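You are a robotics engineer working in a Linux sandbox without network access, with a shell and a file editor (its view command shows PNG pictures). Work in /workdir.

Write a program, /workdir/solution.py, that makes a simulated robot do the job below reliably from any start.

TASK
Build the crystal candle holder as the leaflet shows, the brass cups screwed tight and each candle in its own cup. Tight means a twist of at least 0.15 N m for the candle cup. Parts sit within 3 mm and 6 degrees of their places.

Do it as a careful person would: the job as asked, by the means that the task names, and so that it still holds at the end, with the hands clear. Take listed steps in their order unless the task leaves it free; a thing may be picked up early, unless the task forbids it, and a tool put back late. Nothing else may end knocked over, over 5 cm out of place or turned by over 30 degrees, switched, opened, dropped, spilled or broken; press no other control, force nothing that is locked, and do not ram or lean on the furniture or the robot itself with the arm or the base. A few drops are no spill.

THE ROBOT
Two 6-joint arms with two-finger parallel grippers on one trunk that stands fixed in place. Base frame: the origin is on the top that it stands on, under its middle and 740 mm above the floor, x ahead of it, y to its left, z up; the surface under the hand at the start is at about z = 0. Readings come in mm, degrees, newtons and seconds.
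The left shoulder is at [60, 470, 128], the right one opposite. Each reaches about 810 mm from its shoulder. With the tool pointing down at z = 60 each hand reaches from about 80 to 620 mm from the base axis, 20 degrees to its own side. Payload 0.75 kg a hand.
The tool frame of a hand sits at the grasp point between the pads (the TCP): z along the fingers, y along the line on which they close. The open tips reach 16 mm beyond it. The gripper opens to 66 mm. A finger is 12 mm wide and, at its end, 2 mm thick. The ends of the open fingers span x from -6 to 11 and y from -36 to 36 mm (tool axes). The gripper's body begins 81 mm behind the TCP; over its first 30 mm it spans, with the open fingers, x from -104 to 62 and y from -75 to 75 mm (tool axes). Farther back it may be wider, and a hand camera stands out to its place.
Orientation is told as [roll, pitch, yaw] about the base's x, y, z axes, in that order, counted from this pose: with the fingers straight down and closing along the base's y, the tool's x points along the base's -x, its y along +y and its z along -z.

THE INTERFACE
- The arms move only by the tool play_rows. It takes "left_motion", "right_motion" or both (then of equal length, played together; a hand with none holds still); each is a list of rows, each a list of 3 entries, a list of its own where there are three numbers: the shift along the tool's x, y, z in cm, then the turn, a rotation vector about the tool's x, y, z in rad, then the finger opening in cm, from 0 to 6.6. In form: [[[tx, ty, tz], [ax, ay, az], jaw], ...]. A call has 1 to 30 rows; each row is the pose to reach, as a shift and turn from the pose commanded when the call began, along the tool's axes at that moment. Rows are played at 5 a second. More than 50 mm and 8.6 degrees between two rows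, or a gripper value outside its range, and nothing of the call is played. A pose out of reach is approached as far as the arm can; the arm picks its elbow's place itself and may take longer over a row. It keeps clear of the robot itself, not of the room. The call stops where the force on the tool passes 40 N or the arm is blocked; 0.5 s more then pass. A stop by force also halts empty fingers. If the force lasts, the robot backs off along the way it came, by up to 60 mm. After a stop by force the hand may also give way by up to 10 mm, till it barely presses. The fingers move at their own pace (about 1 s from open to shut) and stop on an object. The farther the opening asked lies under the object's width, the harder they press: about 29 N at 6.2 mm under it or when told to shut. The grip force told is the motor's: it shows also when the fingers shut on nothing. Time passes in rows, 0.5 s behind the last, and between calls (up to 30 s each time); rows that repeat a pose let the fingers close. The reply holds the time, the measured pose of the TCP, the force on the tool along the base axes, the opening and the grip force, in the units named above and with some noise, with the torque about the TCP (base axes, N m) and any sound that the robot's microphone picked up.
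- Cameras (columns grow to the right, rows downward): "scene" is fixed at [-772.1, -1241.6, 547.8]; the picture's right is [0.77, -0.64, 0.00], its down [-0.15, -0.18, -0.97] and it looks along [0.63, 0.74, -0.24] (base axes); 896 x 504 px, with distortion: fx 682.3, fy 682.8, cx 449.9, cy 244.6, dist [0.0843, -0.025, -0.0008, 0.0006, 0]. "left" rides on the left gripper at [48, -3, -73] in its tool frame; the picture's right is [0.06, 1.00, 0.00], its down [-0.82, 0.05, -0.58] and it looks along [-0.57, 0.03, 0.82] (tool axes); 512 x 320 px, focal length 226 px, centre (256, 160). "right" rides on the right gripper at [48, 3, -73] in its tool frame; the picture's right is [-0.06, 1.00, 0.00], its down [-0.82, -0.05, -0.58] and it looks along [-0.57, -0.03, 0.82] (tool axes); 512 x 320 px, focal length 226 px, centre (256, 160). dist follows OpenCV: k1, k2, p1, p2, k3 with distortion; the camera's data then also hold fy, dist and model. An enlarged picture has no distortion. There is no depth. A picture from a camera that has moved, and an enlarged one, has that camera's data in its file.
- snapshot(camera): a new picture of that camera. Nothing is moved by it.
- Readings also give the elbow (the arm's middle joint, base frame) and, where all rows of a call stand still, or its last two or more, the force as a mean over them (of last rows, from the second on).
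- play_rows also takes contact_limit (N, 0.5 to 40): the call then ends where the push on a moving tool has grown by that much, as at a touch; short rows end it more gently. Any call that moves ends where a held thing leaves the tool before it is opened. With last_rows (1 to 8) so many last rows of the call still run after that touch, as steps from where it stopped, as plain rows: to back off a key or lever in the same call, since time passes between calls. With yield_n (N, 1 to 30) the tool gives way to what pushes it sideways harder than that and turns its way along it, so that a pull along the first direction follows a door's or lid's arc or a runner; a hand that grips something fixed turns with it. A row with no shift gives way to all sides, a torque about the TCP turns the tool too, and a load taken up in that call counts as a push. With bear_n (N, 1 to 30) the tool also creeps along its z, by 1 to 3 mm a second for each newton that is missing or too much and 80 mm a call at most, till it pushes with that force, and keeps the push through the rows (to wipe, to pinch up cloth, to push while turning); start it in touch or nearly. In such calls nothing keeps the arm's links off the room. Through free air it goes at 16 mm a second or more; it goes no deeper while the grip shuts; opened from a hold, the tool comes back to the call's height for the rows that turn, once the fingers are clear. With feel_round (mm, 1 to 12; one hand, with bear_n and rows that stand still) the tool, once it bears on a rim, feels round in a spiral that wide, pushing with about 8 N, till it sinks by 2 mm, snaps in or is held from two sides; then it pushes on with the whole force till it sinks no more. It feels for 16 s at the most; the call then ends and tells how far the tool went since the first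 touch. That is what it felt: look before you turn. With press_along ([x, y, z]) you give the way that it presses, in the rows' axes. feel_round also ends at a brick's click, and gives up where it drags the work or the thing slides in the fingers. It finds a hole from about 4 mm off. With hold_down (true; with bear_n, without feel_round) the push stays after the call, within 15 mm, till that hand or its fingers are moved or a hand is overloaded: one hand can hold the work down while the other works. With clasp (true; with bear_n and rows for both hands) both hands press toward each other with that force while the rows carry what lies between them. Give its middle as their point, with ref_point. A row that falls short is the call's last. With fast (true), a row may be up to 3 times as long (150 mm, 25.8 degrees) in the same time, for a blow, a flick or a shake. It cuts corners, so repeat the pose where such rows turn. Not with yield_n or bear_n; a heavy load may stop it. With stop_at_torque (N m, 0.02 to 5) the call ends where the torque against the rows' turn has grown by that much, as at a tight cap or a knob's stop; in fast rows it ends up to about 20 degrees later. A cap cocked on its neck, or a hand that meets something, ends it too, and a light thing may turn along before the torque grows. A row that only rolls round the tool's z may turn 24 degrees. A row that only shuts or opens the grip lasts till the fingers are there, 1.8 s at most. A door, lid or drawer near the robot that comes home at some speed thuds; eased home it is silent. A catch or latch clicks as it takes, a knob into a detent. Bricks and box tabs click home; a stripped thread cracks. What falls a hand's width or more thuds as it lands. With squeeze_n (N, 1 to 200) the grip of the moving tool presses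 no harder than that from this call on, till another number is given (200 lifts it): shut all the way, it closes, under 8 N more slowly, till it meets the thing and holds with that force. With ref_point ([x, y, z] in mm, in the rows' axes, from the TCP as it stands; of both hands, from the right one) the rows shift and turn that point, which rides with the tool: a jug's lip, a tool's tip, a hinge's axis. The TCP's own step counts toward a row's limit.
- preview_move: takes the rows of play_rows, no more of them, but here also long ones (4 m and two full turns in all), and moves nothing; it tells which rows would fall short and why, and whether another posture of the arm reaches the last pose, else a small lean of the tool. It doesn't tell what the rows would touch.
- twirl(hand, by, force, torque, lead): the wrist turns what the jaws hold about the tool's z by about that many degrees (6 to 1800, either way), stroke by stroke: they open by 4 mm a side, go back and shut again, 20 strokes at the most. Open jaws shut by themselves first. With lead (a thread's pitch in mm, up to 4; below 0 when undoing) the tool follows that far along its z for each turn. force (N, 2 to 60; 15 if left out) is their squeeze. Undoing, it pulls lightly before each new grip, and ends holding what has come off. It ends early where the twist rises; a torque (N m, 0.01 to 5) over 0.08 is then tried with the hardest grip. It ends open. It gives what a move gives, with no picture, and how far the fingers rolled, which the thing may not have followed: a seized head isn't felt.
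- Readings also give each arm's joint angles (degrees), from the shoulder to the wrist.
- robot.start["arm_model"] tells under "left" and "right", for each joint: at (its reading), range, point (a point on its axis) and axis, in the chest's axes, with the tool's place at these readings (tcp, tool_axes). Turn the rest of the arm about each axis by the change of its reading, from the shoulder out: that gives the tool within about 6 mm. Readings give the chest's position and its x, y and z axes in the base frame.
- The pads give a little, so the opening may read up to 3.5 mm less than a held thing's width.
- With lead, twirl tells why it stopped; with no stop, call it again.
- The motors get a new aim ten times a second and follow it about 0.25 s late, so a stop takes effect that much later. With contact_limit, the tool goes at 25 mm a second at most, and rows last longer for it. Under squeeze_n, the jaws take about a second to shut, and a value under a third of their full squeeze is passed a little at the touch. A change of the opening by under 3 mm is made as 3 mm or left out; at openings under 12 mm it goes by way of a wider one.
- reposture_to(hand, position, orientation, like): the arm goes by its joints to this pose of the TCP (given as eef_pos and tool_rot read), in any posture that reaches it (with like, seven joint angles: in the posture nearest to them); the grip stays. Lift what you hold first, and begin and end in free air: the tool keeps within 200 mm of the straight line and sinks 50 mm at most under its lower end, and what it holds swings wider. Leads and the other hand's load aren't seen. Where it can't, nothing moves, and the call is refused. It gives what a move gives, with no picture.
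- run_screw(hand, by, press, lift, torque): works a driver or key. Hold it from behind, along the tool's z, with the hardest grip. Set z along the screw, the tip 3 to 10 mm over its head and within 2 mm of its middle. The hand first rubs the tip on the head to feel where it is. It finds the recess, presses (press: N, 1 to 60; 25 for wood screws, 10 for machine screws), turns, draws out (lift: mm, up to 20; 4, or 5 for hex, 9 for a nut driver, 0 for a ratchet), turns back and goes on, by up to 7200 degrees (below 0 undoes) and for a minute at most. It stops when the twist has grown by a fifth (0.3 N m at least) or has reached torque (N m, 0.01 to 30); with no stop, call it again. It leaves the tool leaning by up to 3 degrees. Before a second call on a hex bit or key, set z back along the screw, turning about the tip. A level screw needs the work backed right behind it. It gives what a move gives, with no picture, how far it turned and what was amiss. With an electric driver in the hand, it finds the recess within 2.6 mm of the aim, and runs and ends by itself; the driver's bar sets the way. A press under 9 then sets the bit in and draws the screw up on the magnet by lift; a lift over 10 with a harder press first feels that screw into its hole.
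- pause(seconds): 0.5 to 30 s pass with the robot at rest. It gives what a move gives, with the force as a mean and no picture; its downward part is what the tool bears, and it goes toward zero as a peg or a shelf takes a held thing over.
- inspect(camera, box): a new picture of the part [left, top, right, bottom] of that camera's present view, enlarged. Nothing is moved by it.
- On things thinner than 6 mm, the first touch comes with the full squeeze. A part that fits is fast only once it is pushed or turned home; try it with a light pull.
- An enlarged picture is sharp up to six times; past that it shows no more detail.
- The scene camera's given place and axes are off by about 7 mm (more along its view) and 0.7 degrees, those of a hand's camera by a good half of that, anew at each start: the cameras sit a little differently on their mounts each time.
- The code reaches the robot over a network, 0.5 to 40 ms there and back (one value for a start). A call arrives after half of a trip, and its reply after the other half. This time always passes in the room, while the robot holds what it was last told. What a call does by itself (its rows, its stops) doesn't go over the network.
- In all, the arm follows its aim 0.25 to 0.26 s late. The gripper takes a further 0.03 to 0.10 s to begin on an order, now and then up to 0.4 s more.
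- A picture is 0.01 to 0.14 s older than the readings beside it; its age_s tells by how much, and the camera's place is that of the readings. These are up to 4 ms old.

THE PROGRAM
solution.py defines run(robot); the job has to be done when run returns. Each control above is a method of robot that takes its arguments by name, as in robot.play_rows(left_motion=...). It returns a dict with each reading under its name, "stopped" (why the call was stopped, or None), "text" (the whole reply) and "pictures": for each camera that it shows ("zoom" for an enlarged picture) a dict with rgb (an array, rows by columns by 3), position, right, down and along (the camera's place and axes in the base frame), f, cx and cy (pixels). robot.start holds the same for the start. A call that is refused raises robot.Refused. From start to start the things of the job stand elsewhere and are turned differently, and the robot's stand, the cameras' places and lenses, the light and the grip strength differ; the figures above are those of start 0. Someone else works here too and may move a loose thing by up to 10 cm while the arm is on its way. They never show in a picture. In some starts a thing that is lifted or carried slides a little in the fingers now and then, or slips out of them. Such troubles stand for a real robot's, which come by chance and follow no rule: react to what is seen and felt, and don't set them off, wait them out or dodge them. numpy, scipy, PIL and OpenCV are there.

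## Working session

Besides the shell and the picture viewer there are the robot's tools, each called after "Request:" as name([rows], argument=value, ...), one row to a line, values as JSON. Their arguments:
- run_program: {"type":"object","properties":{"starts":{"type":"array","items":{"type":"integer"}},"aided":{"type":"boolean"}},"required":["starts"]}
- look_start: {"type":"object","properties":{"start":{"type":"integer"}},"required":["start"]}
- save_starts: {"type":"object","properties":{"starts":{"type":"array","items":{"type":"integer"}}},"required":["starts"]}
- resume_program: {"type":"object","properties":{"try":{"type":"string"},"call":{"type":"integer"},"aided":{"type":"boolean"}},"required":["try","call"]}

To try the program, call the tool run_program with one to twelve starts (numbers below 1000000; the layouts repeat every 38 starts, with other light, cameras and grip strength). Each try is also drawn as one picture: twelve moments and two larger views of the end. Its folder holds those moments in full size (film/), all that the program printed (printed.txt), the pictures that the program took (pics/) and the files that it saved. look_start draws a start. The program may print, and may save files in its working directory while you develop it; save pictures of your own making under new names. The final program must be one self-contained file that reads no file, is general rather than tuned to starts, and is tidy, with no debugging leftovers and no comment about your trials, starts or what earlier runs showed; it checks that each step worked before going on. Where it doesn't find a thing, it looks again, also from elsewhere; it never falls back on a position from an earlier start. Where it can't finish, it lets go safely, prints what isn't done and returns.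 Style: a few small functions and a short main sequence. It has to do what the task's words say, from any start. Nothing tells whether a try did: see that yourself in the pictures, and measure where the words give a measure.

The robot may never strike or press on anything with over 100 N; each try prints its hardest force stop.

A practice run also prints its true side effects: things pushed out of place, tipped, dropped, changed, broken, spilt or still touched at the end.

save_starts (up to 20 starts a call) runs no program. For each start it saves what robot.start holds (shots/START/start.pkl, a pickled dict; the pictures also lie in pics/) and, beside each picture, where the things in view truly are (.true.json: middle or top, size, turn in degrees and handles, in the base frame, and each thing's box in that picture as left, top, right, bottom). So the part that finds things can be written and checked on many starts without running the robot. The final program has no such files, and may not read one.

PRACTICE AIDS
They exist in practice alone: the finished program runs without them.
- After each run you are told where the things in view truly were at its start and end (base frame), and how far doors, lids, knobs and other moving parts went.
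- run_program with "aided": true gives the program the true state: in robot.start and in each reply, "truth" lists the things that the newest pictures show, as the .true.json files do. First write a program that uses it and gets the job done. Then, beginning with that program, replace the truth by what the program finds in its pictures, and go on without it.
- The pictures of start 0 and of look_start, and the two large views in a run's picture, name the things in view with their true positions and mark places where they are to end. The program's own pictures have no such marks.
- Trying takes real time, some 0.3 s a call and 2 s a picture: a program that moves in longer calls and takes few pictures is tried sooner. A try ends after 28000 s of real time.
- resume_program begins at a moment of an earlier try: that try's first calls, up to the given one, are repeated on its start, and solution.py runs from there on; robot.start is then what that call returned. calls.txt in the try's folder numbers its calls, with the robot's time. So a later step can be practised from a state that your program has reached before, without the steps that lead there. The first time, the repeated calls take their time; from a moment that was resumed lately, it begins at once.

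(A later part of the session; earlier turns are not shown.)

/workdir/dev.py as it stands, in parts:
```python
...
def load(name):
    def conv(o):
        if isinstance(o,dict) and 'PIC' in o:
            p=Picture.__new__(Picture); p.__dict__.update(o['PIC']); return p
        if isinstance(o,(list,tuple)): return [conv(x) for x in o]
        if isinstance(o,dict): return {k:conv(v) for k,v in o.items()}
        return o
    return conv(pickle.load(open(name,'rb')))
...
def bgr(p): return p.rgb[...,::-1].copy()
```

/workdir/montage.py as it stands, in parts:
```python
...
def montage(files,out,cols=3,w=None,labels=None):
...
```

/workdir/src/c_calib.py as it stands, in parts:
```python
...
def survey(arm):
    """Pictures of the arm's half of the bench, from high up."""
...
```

View /workdir/v/m.png

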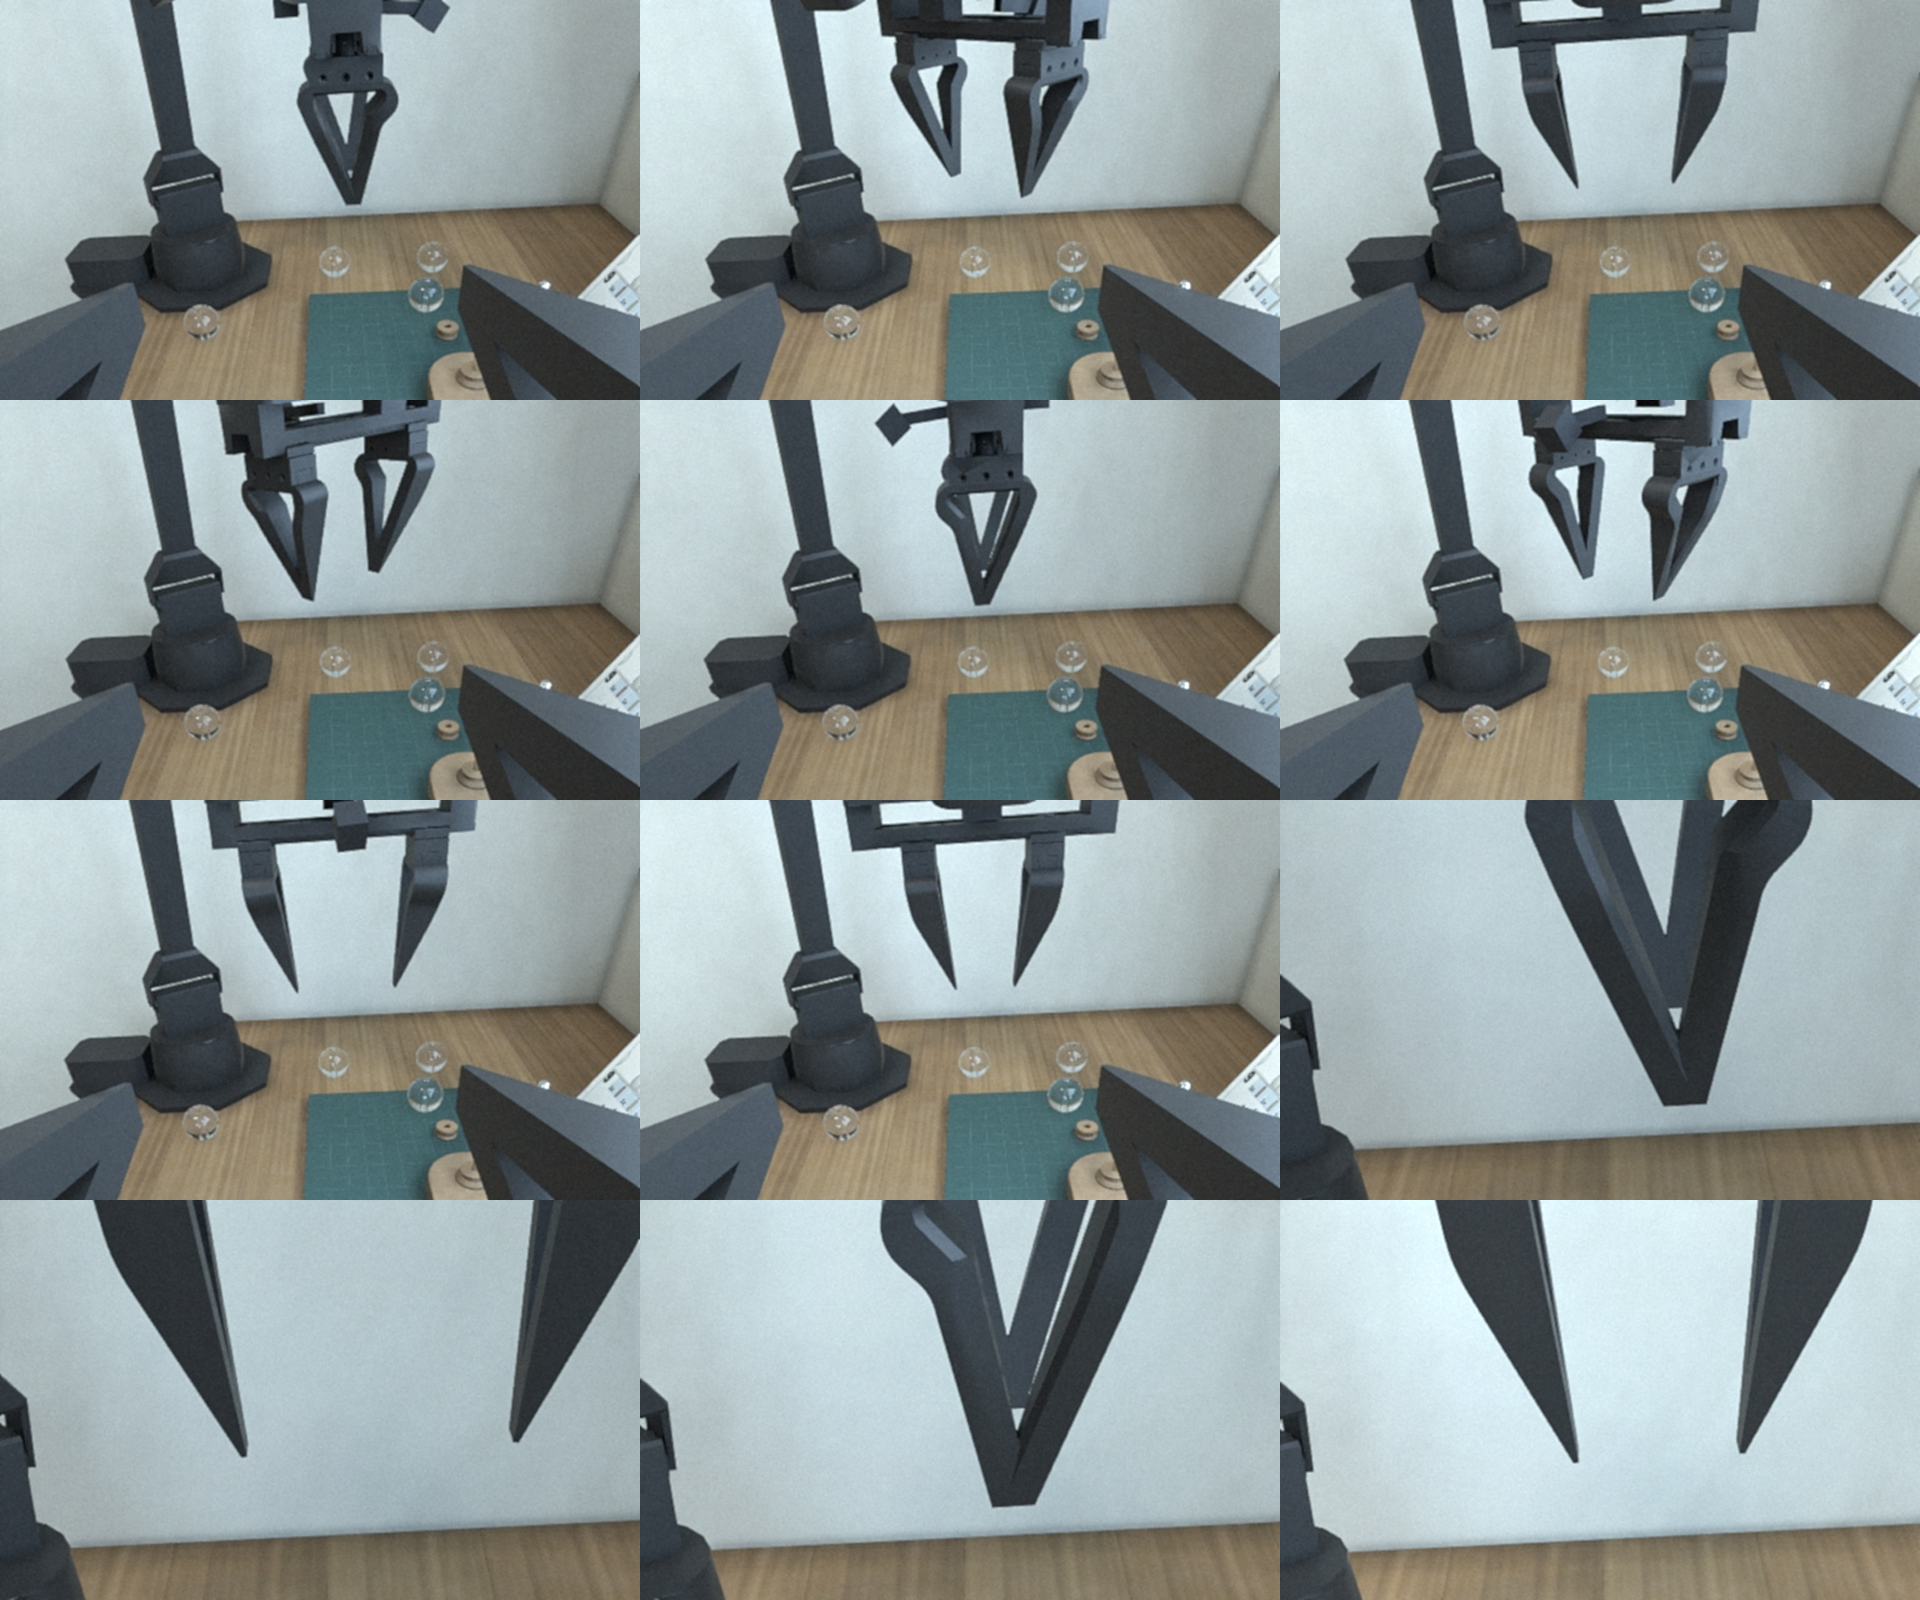

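```bash
cd /workdir; ls; ls runs; cat src/a_kin.py
```

```text
body.py
body2.py
dev.py
exp.py
kin.py
montage.py
off1.py
off2.py
off3.py
pics
plan_views.py
runs
shots
solution.py
src
start0
t.py
v
002_start1
004_start6
005_start5
006_start16
006_start5
007_start5
008_start0
008_start3
008_start5
import itertools

import cv2
import numpy as np
from scipy import ndimage, optimize
from scipy.spatial.transform import Rotation

# ---------------------------------------------------------------- geometry (mm, radians)

X, Y, UP = np.eye(3)
DOWN = np.diag([-1.0, 1.0, -1.0])
rad = np.radians
norm = np.linalg.norm


def unit(v):
    return v / np.maximum(norm(v, axis=-1, keepdims=True), 1e-9)


def turn(rotvec):
    return cv2.Rodrigues(np.asarray(rotvec, float))[0]


def rotvec(R):
    return Rotation.from_matrix(R).as_rotvec()


def angle(a, b):
    return np.arccos(np.clip(unit(a) @ unit(b), -1, 1))


def swing(a, b):
    """The shortest rotation that takes direction a to direction b."""
    axis = np.cross(a, b)
    return turn(unit(axis if norm(axis) > 1e-6 else across(a)[0]) * angle(a, b))


def across(axis):
    """Two unit vectors square to the axis and to each other."""
    u = unit(np.cross(axis, X if abs(axis[0]) < 0.8 else Y))
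    return u, np.cross(axis, u)


def frame(position, R=np.eye(3)):
    T = np.eye(4)
    T[:3, :3], T[:3, 3] = R, position
    return T


def apply(T, points):
    return np.asarray(points) @ T[:3, :3].T + T[:3, 3]


def inverse(T):
    return frame(-T[:3, 3] @ T[:3, :3], T[:3, :3].T)


def shifted(T, by):
    return frame(T[:3, 3] + by, T[:3, :3])


def between(A, B, share):
    R = A[:3, :3] @ turn(share * rotvec(A[:3, :3].T @ B[:3, :3]))
    return frame(A[:3, 3] + share * (B[:3, 3] - A[:3, 3]), R)


def gap(A, B):
    """Distance and angle between two poses."""
    cosine = (np.trace(A[:3, :3].T @ B[:3, :3]) - 1) / 2
    return norm(A[:3, 3] - B[:3, 3]), np.arccos(np.clip(cosine, -1, 1))


# ---------------------------------------------------------------- the arms' kinematics

UPPER, FORE, HAND, BEND = 305.85, 300.0, 199.85, rad(11.227)
SHOULDER = {"left": np.array([60.0, 470, 128]), "right": np.array([60.0, -470, 128])}
SENSE = {"left": np.array([-1, 1, 1, -1, 1, -1]), "right": np.ones(6)}
LOWEST, HIGHEST = rad([-170, -100, 13, -170, 8, -172]), rad([170, 68, 175, 170, 125, 172])


def chain(side, q):
    """Tool pose, and a point on and the direction of each joint's axis."""
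    waist = turn(q[0] * UP)
    shoulder = SHOULDER[side]
    elbow = shoulder + UPPER * (waist @ turn((q[1] + BEND) * Y))[:, 2]
    fore = waist @ turn((q[1] + q[2]) * Y)
    wrist = elbow + FORE * fore[:, 2]
    pitch = fore @ turn(q[3] * UP) @ turn(q[4] * Y)
    R = pitch @ turn(q[5] * UP)
    points = np.array([shoulder, shoulder, elbow, wrist, wrist, wrist])
    axes = np.array([UP, waist[:, 1], waist[:, 1], fore[:, 2], pitch[:, 1], R[:, 2]])
    return frame(wrist + HAND * R[:, 2], R), points, axes


def forward(side, q):
    return chain(side, q)[0]


def solve(side, T):
    """Joint angles for a tool pose; beyond reach, those of the stretched arm."""
    w = T[:3, 3] - HAND * T[:3, 2] - SHOULDER[side]
    d = np.clip(norm(w), 20, UPPER + FORE - 1e-6)
    waist, lean = np.arctan2(w[1], w[0]), np.arctan2(norm(w[:2]), w[2])
    upper = lean - np.arccos((UPPER ** 2 + d * d - FORE ** 2) / (2 * UPPER * d))
    fore = lean + np.arccos((FORE ** 2 + d * d - UPPER ** 2) / (2 * FORE * d))
    M = (turn(waist * UP) @ turn(fore * Y)).T @ T[:3, :3]
    return np.array([waist, upper - BEND, fore - upper + BEND, np.arctan2(M[1, 2], M[0, 2]),
                     np.arccos(np.clip(M[2, 2], -1, 1)), np.arctan2(M[2, 1], -M[2, 0])])


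def sag(side, q):
    """How far the soft joints hang below their command."""
    T, points, axes = chain(side, q)
    loads = [(0.8, points[1:3].mean(0), 2), (0.7, points[2:4].mean(0), 3),
             (0.8, points[3] + 80 * T[:3, 2], 6)]
    torque = np.zeros(6)
    for mass, centre, joints in loads:
        levers = np.cross(centre - points[:joints], -9.81e-3 * mass * UP)
        torque[:joints] += (levers * axes[:joints]).sum(1)
    return torque * rad([0, 0.19, 0.19, 1.0, 1.0, 0])
```

```bash
cd /workdir; cat src/b_arm.py; cat src/c_calib.py; cat exp.py; cat dev.py; cat montage.py
```

```text
# ---------------------------------------------------------------- moving and looking

OPEN = 66.0
FRICTION = rad([0.22, 0.5, 0.3, 0.1, 0.1, 0.2])


class Trouble(Exception):
    """A step did not work out."""


def camera_mount(side):
    s = 1 if side == "left" else -1
    axes = np.array([[0.0605 * s, 0.9982, 0], [-0.8165, 0.0495 * s, -0.5753], [-0.5743, 0.0348 * s, 0.8179]])
    return frame([47.7, -2.8 * s, -72.6], Rotation.from_matrix(axes.T).as_matrix())


class Picture:
    """A hand camera's picture, with the camera's calibrated pose."""

    def __init__(self, arm, data):
        self.side, self.q, self.jaw = arm.side, arm.read_joints(), arm.width()
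        self.rgb, self.f = data["rgb"], data["f"]
        self.centre = np.array([data["cx"], data["cy"]]) - 0.5
        axes = Rotation.from_matrix(np.c_[data["right"], data["down"], data["along"]]).as_matrix()
        self.read = frame(data["position"], axes) @ inverse(camera_mount(arm.side))
        self.place(arm)

    def place(self, arm):
        self.tool = arm.corrected(self.read, self.q)
        self.pose = self.tool @ arm.mount()
        self.eye = self.pose[:3, 3]

    def project(self, points):
        c = (points - self.eye) @ self.pose[:3, :3]
        return c[..., :2] / np.maximum(c[..., 2:], 1e-3) * self.f + self.centre

    def rays(self, pixels):
        c = (np.asarray(pixels, float) - self.centre) / self.f
        return c @ self.pose[:3, :2].T + self.pose[:3, 2]

    def on_level(self, pixels, z):
        rays = self.rays(pixels)
        return self.eye + rays * (z - self.eye[2]) / rays[..., 2:]


class Arm:
    """One arm. Poses are true ones: the calibration in `error` turns readings into them."""

    def __init__(self, robot, side):
        self.robot, self.side, self.reading = robot, side, robot.start
        self.error = np.zeros(15)  # joint zeros, base shift, camera shift, camera turn
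        self.jaw, self.aim = OPEN, None

    def get(self, name):
        return np.array(self.reading[f"{self.side}_{name}"], float)

    def width(self):
        return float(self.get("grip_width"))

    def read_joints(self):
        return rad(np.delete(self.get("joint angles"), 2)) * SENSE[self.side]

    def read_pose(self):
        R = Rotation.from_euler("xyz", self.get("tool_rot"), degrees=True).as_matrix()
        return frame(self.get("eef_pos"), R @ DOWN)

    def corrected(self, read, q):
        T = forward(self.side, q + self.error[:6]) @ inverse(forward(self.side, q)) @ read
        return shifted(T, self.error[6:9])

    def mount(self):
        nominal = camera_mount(self.side)
        return frame(nominal[:3, 3] + self.error[9:12], turn(self.error[12:]) @ nominal[:3, :3])

    def pose(self):
        return self.corrected(self.read_pose(), self.read_joints())

    def joints(self, T=None):
        """The joint readings at which the tool truly stands at T (default: where it is)."""
        T = self.pose() if T is None else T
        return solve(self.side, shifted(T, -self.error[6:9])) - self.error[:6]

    def pose_at(self, q):
        return shifted(forward(self.side, q + self.error[:6]), self.error[6:9])

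    def call(self, name, **arguments):
        self.reading = getattr(self.robot, name)(**arguments)
        return self.reading["stopped"]

    def anchor(self):
        """In free air: command the pose that holds the arm where it is, so that the command is known."""
        self.call("pause", seconds=0.5)
        q = self.read_joints()
        q = np.clip(q - sag(self.side, q), LOWEST - rad([4, 3, 0, 4, 4, 2]), HIGHEST + rad([4, 1, 2, 4, 0.5, 2]))
        self.aim = forward(self.side, q)
        angles = Rotation.from_matrix(self.aim[:3, :3] @ DOWN).as_euler("xyz", degrees=True)
        self.call("reposture_to", hand=self.side, position=self.aim[:3, 3].tolist(),
                  orientation=angles.tolist(), like=self.get("joint angles").tolist())

    def play(self, aims, **options):
        """Command these poses, one a row. Returns why the arm stopped early, or None."""
        for first in range(0, len(aims), 30):
            steps = [inverse(self.aim) @ aim for aim in aims[first:first + 30]]
            rows = [[(T[:3, 3] / 10).tolist(), rotvec(T[:3, :3]).tolist(), self.jaw / 10] for T in steps]
            stopped = self.call("play_rows", **{f"{self.side}_motion": rows}, **options)
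            self.aim = self.read_pose() if stopped else self.aim @ steps[-1]
            if stopped:
                return stopped
        return None

    def follow(self, way, step=35.0, **options):
        """Go through these joint readings, making up for sag and friction."""
        here, command = self.joints(), solve(self.side, self.aim)
        slack = command - here + sag(self.side, here)
        aims = []
        for q in way:
            need = np.tanh((q - here) / rad(0.08))
            slack += np.abs(need) * (np.where(slack * np.sign(need) < FRICTION, FRICTION * np.sign(need), slack) - slack)
            goal = q - sag(self.side, q) + np.clip(slack, -3 * FRICTION - rad(0.5), 3 * FRICTION + rad(0.5))
            goal[2] = max(goal[2], BEND + rad(1))
            aims += rows_between(self.side, command, goal, step)
            here, command = q, goal
        return self.play(aims, **options)

    def straight(self, T, step=35.0, **options):
        """Move the tool to T in a straight line."""
        start = self.pose()
        distance, turned = gap(start, T)
        count = int(max(distance / min(step, 15), turned / 0.1)) + 1
        return self.follow([self.joints(between(start, T, (i + 1) / count)) for i in range(count)], step, **options)

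    def settle(self, T, within=1.5, tries=4):
        """Nudge the tool until it stands at T."""
        for _ in range(tries):
            distance, turned = gap(self.pose(), T)
            if distance + 50 * turned < within + 0.5:
                return
            self.straight(T)

    def set_jaw(self, opening, **options):
        self.jaw = float(opening)
        self.play([self.aim], **options)

    def look(self, box):
        reply = self.robot.inspect(camera=self.side, box=[int(v) for v in box])
        return Picture(self, reply["pictures"]["zoom"])

    def look_around(self):
        """The upper two thirds of the camera's view, enlarged three times."""
        self.call("pause", seconds=0.5)
        return [self.look([x, y, x + 171, y + 107]) for x in (0, 170, 341) for y in (0, 106)]

    def look_at(self, point, radius):
        """An enlarged picture of what lies within radius of the point."""
        c = apply(inverse(self.pose() @ self.mount()), point)
        half = np.clip(225.7 * radius * norm(c) / max(c[2], 1) ** 2, 27, 160) * np.array([1.6, 1])
        middle = np.clip(225.7 * c[:2] / max(c[2], 1) + [256, 160], half, [512, 320] - half)
        return self.look(np.r_[middle - half, middle + half].round())


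def rows_between(side, q0, q1, step):
    """Poses from q0 to q1 by the joints, near enough to each other to be rows."""
    for count in itertools.count(1):
        poses = [forward(side, q0 + (q1 - q0) * i / count) for i in range(count + 1)]
        gaps = np.array([gap(a, b) for a, b in zip(poses, poses[1:])])
        if gaps[:, 0].max() < max(step, 10) * 1.3 and gaps[:, 1].max() < 0.14:
            return poses[1:]


# ---------------------------------------------------------------- calibration on the mat's grid

MAT_TOP, GRID = 9.0, 20.0
SURVEY = {
    "left": [[-3, -13, 86, -25, 89, -155], [-52, -15, 101, -22, 70, -128], [-12, -12, 80, -3, 110, 13],
             [-36, -9, 85, 33, 102, 58], [-28, 9, 57, -15, 106, 95], [-61, -14, 87, -16, 106, 70],
             [-62, -13, 81, 2, 111, 127], [-67, -14, 93, 27, 78, 136], [-2, -29, 103, -11, 109, 80]],
    "right": [[27, -33, 100, 0, 108, -71], [84, -20, 97, -31, 84, -111], [51, 8, 57, 4, 111, -70],
              [29, 11, 57, 11, 109, -3], [62, -28, 98, 19, 111, 24], [48, -27, 106, 32, 84, 85],
              [42, 16, 54, 31, 105, 141], [43, 7, 64, -7, 81, 139], [5, -23, 103, 29, 77, 126]]}
PARKED = rad([0, -15, 90, 0, 100, 0])
ERROR_SPREAD = np.r_[rad([3, 0.7, 0.7, 5, 4, 3]), 15, 15, 1, 4, 4, 4, rad([0.4, 0.4, 0.3])]


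def mat_colour(rgb):
    r, g, b = cv2.split(cv2.GaussianBlur(rgb.astype(np.float32), (0, 0), 2))
    total = r + g + b + 1
    return ((g - r) / total > 0.06) & ((g - b) / total > -0.05) & (total > 90)


def grid_marks(picture):
    """Points on the mat's thin light lines and the lines' directions, as rays in the camera's axes."""
    grey = cv2.GaussianBlur(np.log(picture.rgb.sum(2, dtype=np.float32) + 20), (0, 0), 1.5)
    gx, gy, xx, xy, yy = (cv2.Sobel(grey, cv2.CV_32F, a, b) / (8 if a + b == 1 else 4)
                          for a, b in ((1, 0), (0, 1), (2, 0), (1, 1), (0, 2)))
    spread = np.hypot((xx - yy) / 2, xy)
    crest, flank = (xx + yy) / 2 - spread, (xx + yy) / 2 + spread
    normal = np.exp(0.5j * np.arctan2(-2 * xy, yy - xx))
    off = -(gx * normal.real + gy * normal.imag) / np.minimum(crest, -1e-6)
    on = cv2.erode(mat_colour(picture.rgb).astype(np.uint8), np.ones((11, 11)), borderValue=0) > 0
    on &= (crest < -0.004) & (np.abs(flank) < -0.4 * crest) & (np.abs(off) < 0.6)
    _, label, stats, _ = cv2.connectedComponentsWithStats(on.astype(np.uint8))
    on &= stats[label, cv2.CC_STAT_AREA] >= 10
    v, u = np.nonzero(on)
    point = (u + 1j * v + (off * normal)[on] - complex(*picture.centre)) / picture.f
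    along = 1j * normal[on]
    return np.c_[point.real, point.imag, np.ones(len(u))], np.c_[along.real, along.imag, np.zeros(len(u))]


def calibrate(arm, views):
    """Fit the arm's errors so that the grid is square and regular in all views.

    Returns the share of the marks that then lie on the grid."""
    marks = []
    for pictures in views:
        points, alongs = (np.concatenate(part) for part in zip(*map(grid_marks, pictures)))
        every = len(points) // 1200 + 1
        marks.append((pictures[0], points[::every], alongs[::every]))

    def on_mat(error):
        arm.error = error
        places, bearings = [], []
        for picture, points, alongs in marks:
            picture.place(arm)
            a, b = (rays @ picture.pose[:3, :3].T for rays in (points, points + 1e-3 * alongs))
            a, b = (r[:, :2] * (MAT_TOP - picture.eye[2]) / np.minimum(r[:, 2:], -0.05) for r in (a, b))
            places.append(picture.eye[:2] + a)
            bearings.append((b - a) @ [1, 1j])
        return np.concatenate(places), np.angle(np.concatenate(bearings))

    def skew(error):
        return np.sin(4 * on_mat(error)[1]) / 4

    def stray(error):
        return (on_mat(error)[0][square, family[square]] + GRID / 2) % GRID - GRID / 2

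    def fit(residual, error, scales):
        for scale in scales:
            error = gauss_newton(residual, error, ERROR_SPREAD, scale, weight=0.05)
        return error

    level = fit(skew, np.zeros(15), [0.3, 0.15, 0.08])
    square = np.abs(np.sin(2 * on_mat(level)[1])) < 0.35
    family = (np.abs(np.cos(on_mat(level)[1])) > 0.7).astype(int)
    fits = [fit(stray, level + np.r_[np.zeros(6), x, y, np.zeros(7)], [5, 3, 1.5, 0.7])
            for x, y in itertools.product((-GRID / 3, 0, GRID / 3), repeat=2)]
    shares = [np.mean(np.abs(stray(error)) < 1) for error in fits]
    arm.error = fits[int(np.argmax(shares))]
    arm.error[6:8] = (arm.error[6:8] + GRID / 2) % GRID - GRID / 2
    for picture in itertools.chain(*views):
        picture.place(arm)
    return max(shares)


def gauss_newton(residual, x, spread, scale, weight=1.0, rounds=3):
    """Robust least squares; x is expected within `spread` of zero, residuals within `scale`."""
    for _ in range(rounds):
        r = residual(x) / scale
        J = np.array([residual(x + 1e-4 * step) / scale - r for step in np.diag(spread)]).T / 1e-4
        w = weight / (1 + r * r) ** 2
        x = x - spread * np.linalg.solve(J.T @ (J * w[:, None]) + np.eye(len(x)), J.T @ (w * r) + x / spread)
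    return x


def survey(arm):
    """Pictures of the arm's half of the bench, from high up."""
    views = []
    for posture in SURVEY[arm.side]:
        arm.follow([rad(posture)], step=35)
        views.append(arm.look_around())
    arm.follow([PARKED])
    return views


import pickle,time
np.set_printoptions(precision=2,suppress=True,linewidth=200)
def dump(name,obj):
    def conv(o):
        if isinstance(o,Picture): return dict(PIC=dict(o.__dict__))
        if isinstance(o,(list,tuple)): return [conv(x) for x in o]
        if isinstance(o,dict): return {k:conv(v) for k,v in o.items()}
        return o
    pickle.dump(conv(obj),open(name,'wb'))
def run(robot):
    arms={s:Arm(robot,s) for s in('left','right')}
    for a in arms.values():
        a.anchor(); a.straight(shifted(a.pose(),UP*max(0,280-a.pose()[2,3]))) if a.get('joint angles')[3]>50 else a.follow([a.joints()+rad([0,-25,25,0,0,0])])
        a.follow([PARKED])
    V={}
    for s,a in arms.items():
        V[s]=survey(a)
        t=time.time(); print(s,calibrate(a,V[s]),np.degrees(a.error[:6]),a.error[6:12],np.degrees(a.error[12:]),time.time()-t)
    dump('survey.pkl',dict(V=V,err={s:a.error for s,a in arms.items()},truth=robot.start.get('truth')))
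    if robot.start['left_eef_pos'][0]!=360.3: return
    L,R=arms['left'],arms['right']; G=[]
    R.follow([R.joints(frame([260,-150,330],np.array([[0,0,1],[1,0,0],[0,1,0.]]).T))])
    print(R.pose(),np.degrees(R.joints()))
    for jaw in (66,40):
      L.set_jaw(jaw)
      for yaw in ((-180,-135,-90,-45,0,45,90) if jaw==66 else (-90,)):
        T=frame([260,130,265],turn(rad(yaw)*UP)@DOWN); L.follow([L.joints(T)]); L.settle(T)
        R.call('pause',seconds=.5); L.reading=R.reading
        G.append([L.pose(),jaw,R.look_at(apply(T,[0,0,-70]),110),R.look_at(apply(T,[0,0,-20]),45)])
    dump('grip.pkl',G)
import glob,pickle,time,sys,json
for _f in sorted(glob.glob('/workdir/src/*.py')): exec(compile(open(_f).read(),_f,'exec'))
from montage import montage
np.set_printoptions(precision=2,suppress=True,linewidth=200)
def load(name):
    def conv(o):
        if isinstance(o,dict) and 'PIC' in o:
            p=Picture.__new__(Picture); p.__dict__.update(o['PIC']); return p
        if isinstance(o,(list,tuple)): return [conv(x) for x in o]
        if isinstance(o,dict): return {k:conv(v) for k,v in o.items()}
        return o
    return conv(pickle.load(open(name,'rb')))
class FakeRobot: start={}
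def fake(side,err=None):
    a=Arm(FakeRobot,side)
    if err is not None: a.error=err
    return a
def bgr(p): return p.rgb[...,::-1].copy()
import sys,cv2,numpy as np
def montage(files,out,cols=3,w=None,labels=None):
    ims=[cv2.imread(f) if isinstance(f,str) else f for f in files]
    if w: ims=[cv2.resize(i,(w,int(i.shape[0]*w/i.shape[1])),interpolation=cv2.INTER_AREA if w<i.shape[1] else cv2.INTER_CUBIC) for i in ims]
    H=max(i.shape[0] for i in ims);W=max(i.shape[1] for i in ims)
    rows=(len(ims)+cols-1)//cols
    M=np.zeros((rows*H,cols*W,3),np.uint8)
    for k,i in enumerate(ims):
        M[k//cols*H:k//cols*H+i.shape[0],k%cols*W:k%cols*W+i.shape[1]]=i
        if labels: cv2.putText(M,str(labels[k]),(k%cols*W+4,k//cols*H+16),0,0.5,(0,0,255),1,cv2.LINE_AA)
    cv2.imwrite(out,M)
```

View /workdir/start0/pics/000_scene.png

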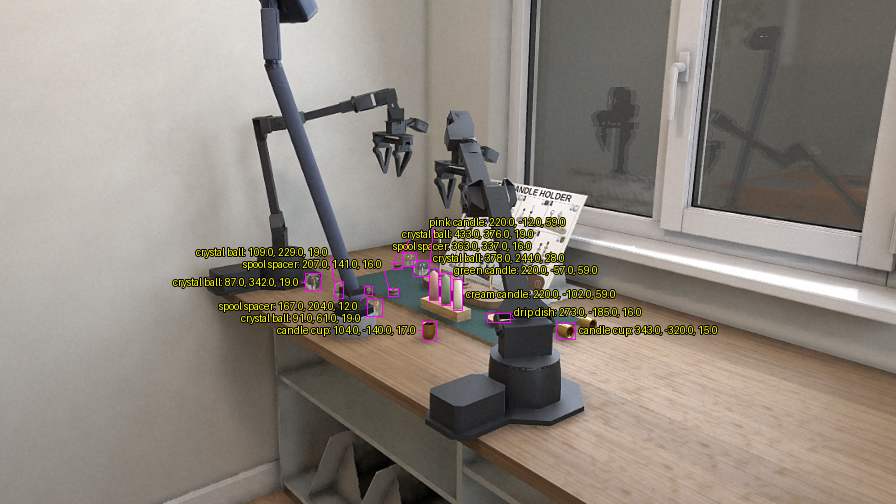

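```bash
cd /workdir; ls v | head -80; ls runs/008_start5 runs/008_start5/pics | head -30; ls shots/5 shots/5/pics; cat shots/5/pics/000_scene.true.json | head -c 1500
```

```text
m.png
m2.png
runs/008_start5:
calls.txt
film
film.png
grip.pkl
pics
printed.txt
solution.py
survey.pkl

runs/008_start5/pics:
000_left.json
000_left.png
000_right.json
000_right.png
000_scene.json
000_scene.png
013_zoom.json
013_zoom.png
014_zoom.json
014_zoom.png
015_zoom.json
015_zoom.png
016_zoom.json
016_zoom.png
017_zoom.json
017_zoom.png
018_zoom.json
018_zoom.png
021_zoom.json
shots/5:
pics
start.pkl

shots/5/pics:
000_left.json
000_left.png
000_left.true.json
000_right.json
000_right.png
000_right.true.json
000_scene.json
000_scene.png
000_scene.true.json
{"time_s": 0.0, "things": [{"name": "crystal ball", "centre": [463.0, 264.0, 28.0], "size": [45.0, 45.0, 38.0], "yaw": 111.0, "tilt": 0, "foot_top_z": [9.0, 47.0], "box": [331, 129, 356, 154]}, {"name": "spool spacer", "centre": [124.0, 17.0, 7.0], "size": [26.0, 26.0, 14.0], "yaw": -34.0, "tilt": 0, "foot_top_z": [0.0, 14.0], "box": [393, 359, 409, 376]}, {"name": "crystal ball", "centre": [108.0, 122.0, 19.0], "size": [45.0, 45.0, 38.0], "yaw": -103.0, "tilt": 0, "foot_top_z": [0.0, 38.0], "box": [322, 338, 351, 367]}, {"name": "drip dish", "centre": [79.0, -81.0, 7.0], "size": [54.0, 54.0, 14.0], "yaw": -133.0, "tilt": 0, "foot_top_z": [0.0, 14.0], "box": [430, 398, 465, 435]}, {"name": "green candle", "centre": [270.0, -7.0, 59.0], "size": [21.0, 21.0, 90.0], "yaw": -90.0, "tilt": 0, "foot_top_z": [14.0, 104.0], "box": [440, 269, 453, 294]}, {"name": "crystal ball", "centre": [90.0, 314.0, 19.0], "size": [45.0, 45.0, 38.0], "yaw": -172.0, "tilt": 0, "foot_top_z": [0.0, 38.0], "box": [208, 308, 238, 336]}, {"name": "spool spacer", "centre":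 [287.0, 120.0, 16.0], "size": [26.0, 26.0, 14.0], "yaw": 78.0, "tilt": 0, "foot_top_z": [9.0, 23.0], "box": [373, 248, 389, 264]}, {"name": "crystal ball", "centre": [262.0, 461.0, 19.0], "size": [45.0, 45.0, 38.0], "yaw": -160.0, "tilt": 0, "foot_top_z": [0.0, 38.0], "box": [179, 190, 207, 216]}, {"name": "spool spacer", "centre": [395.0, 280.0, 16.0], "size": [26.0, 26.0, 14.0], "yaw": 145.0, "tilt": 0, "foot_top_z": [9.0, 23.0], "box
```

```bash
cd /workdir; cat > t.py <<'E'
from dev import *
D=load('runs/008_start0/survey.pkl')
for s in ('left','right'):
    ims=[]
    for v in D['V'][s]:
        W=np.zeros((640,1536,3),np.uint8)
        for k,p in enumerate(v):
            W[(k%2)*320:(k%2)*320+320,(k//2)*512:(k//2)*512+512]=bgr(p)[:320,:512]
        ims.append(W)
    montage(ims,f'v/s_{s}.png',3,w=660,labels=range(9))
    cv2.imwrite(f'v/one_{s}.png',ims[4 if s=='left' else 2])
E
python t.py
```

```text
(no output)
```

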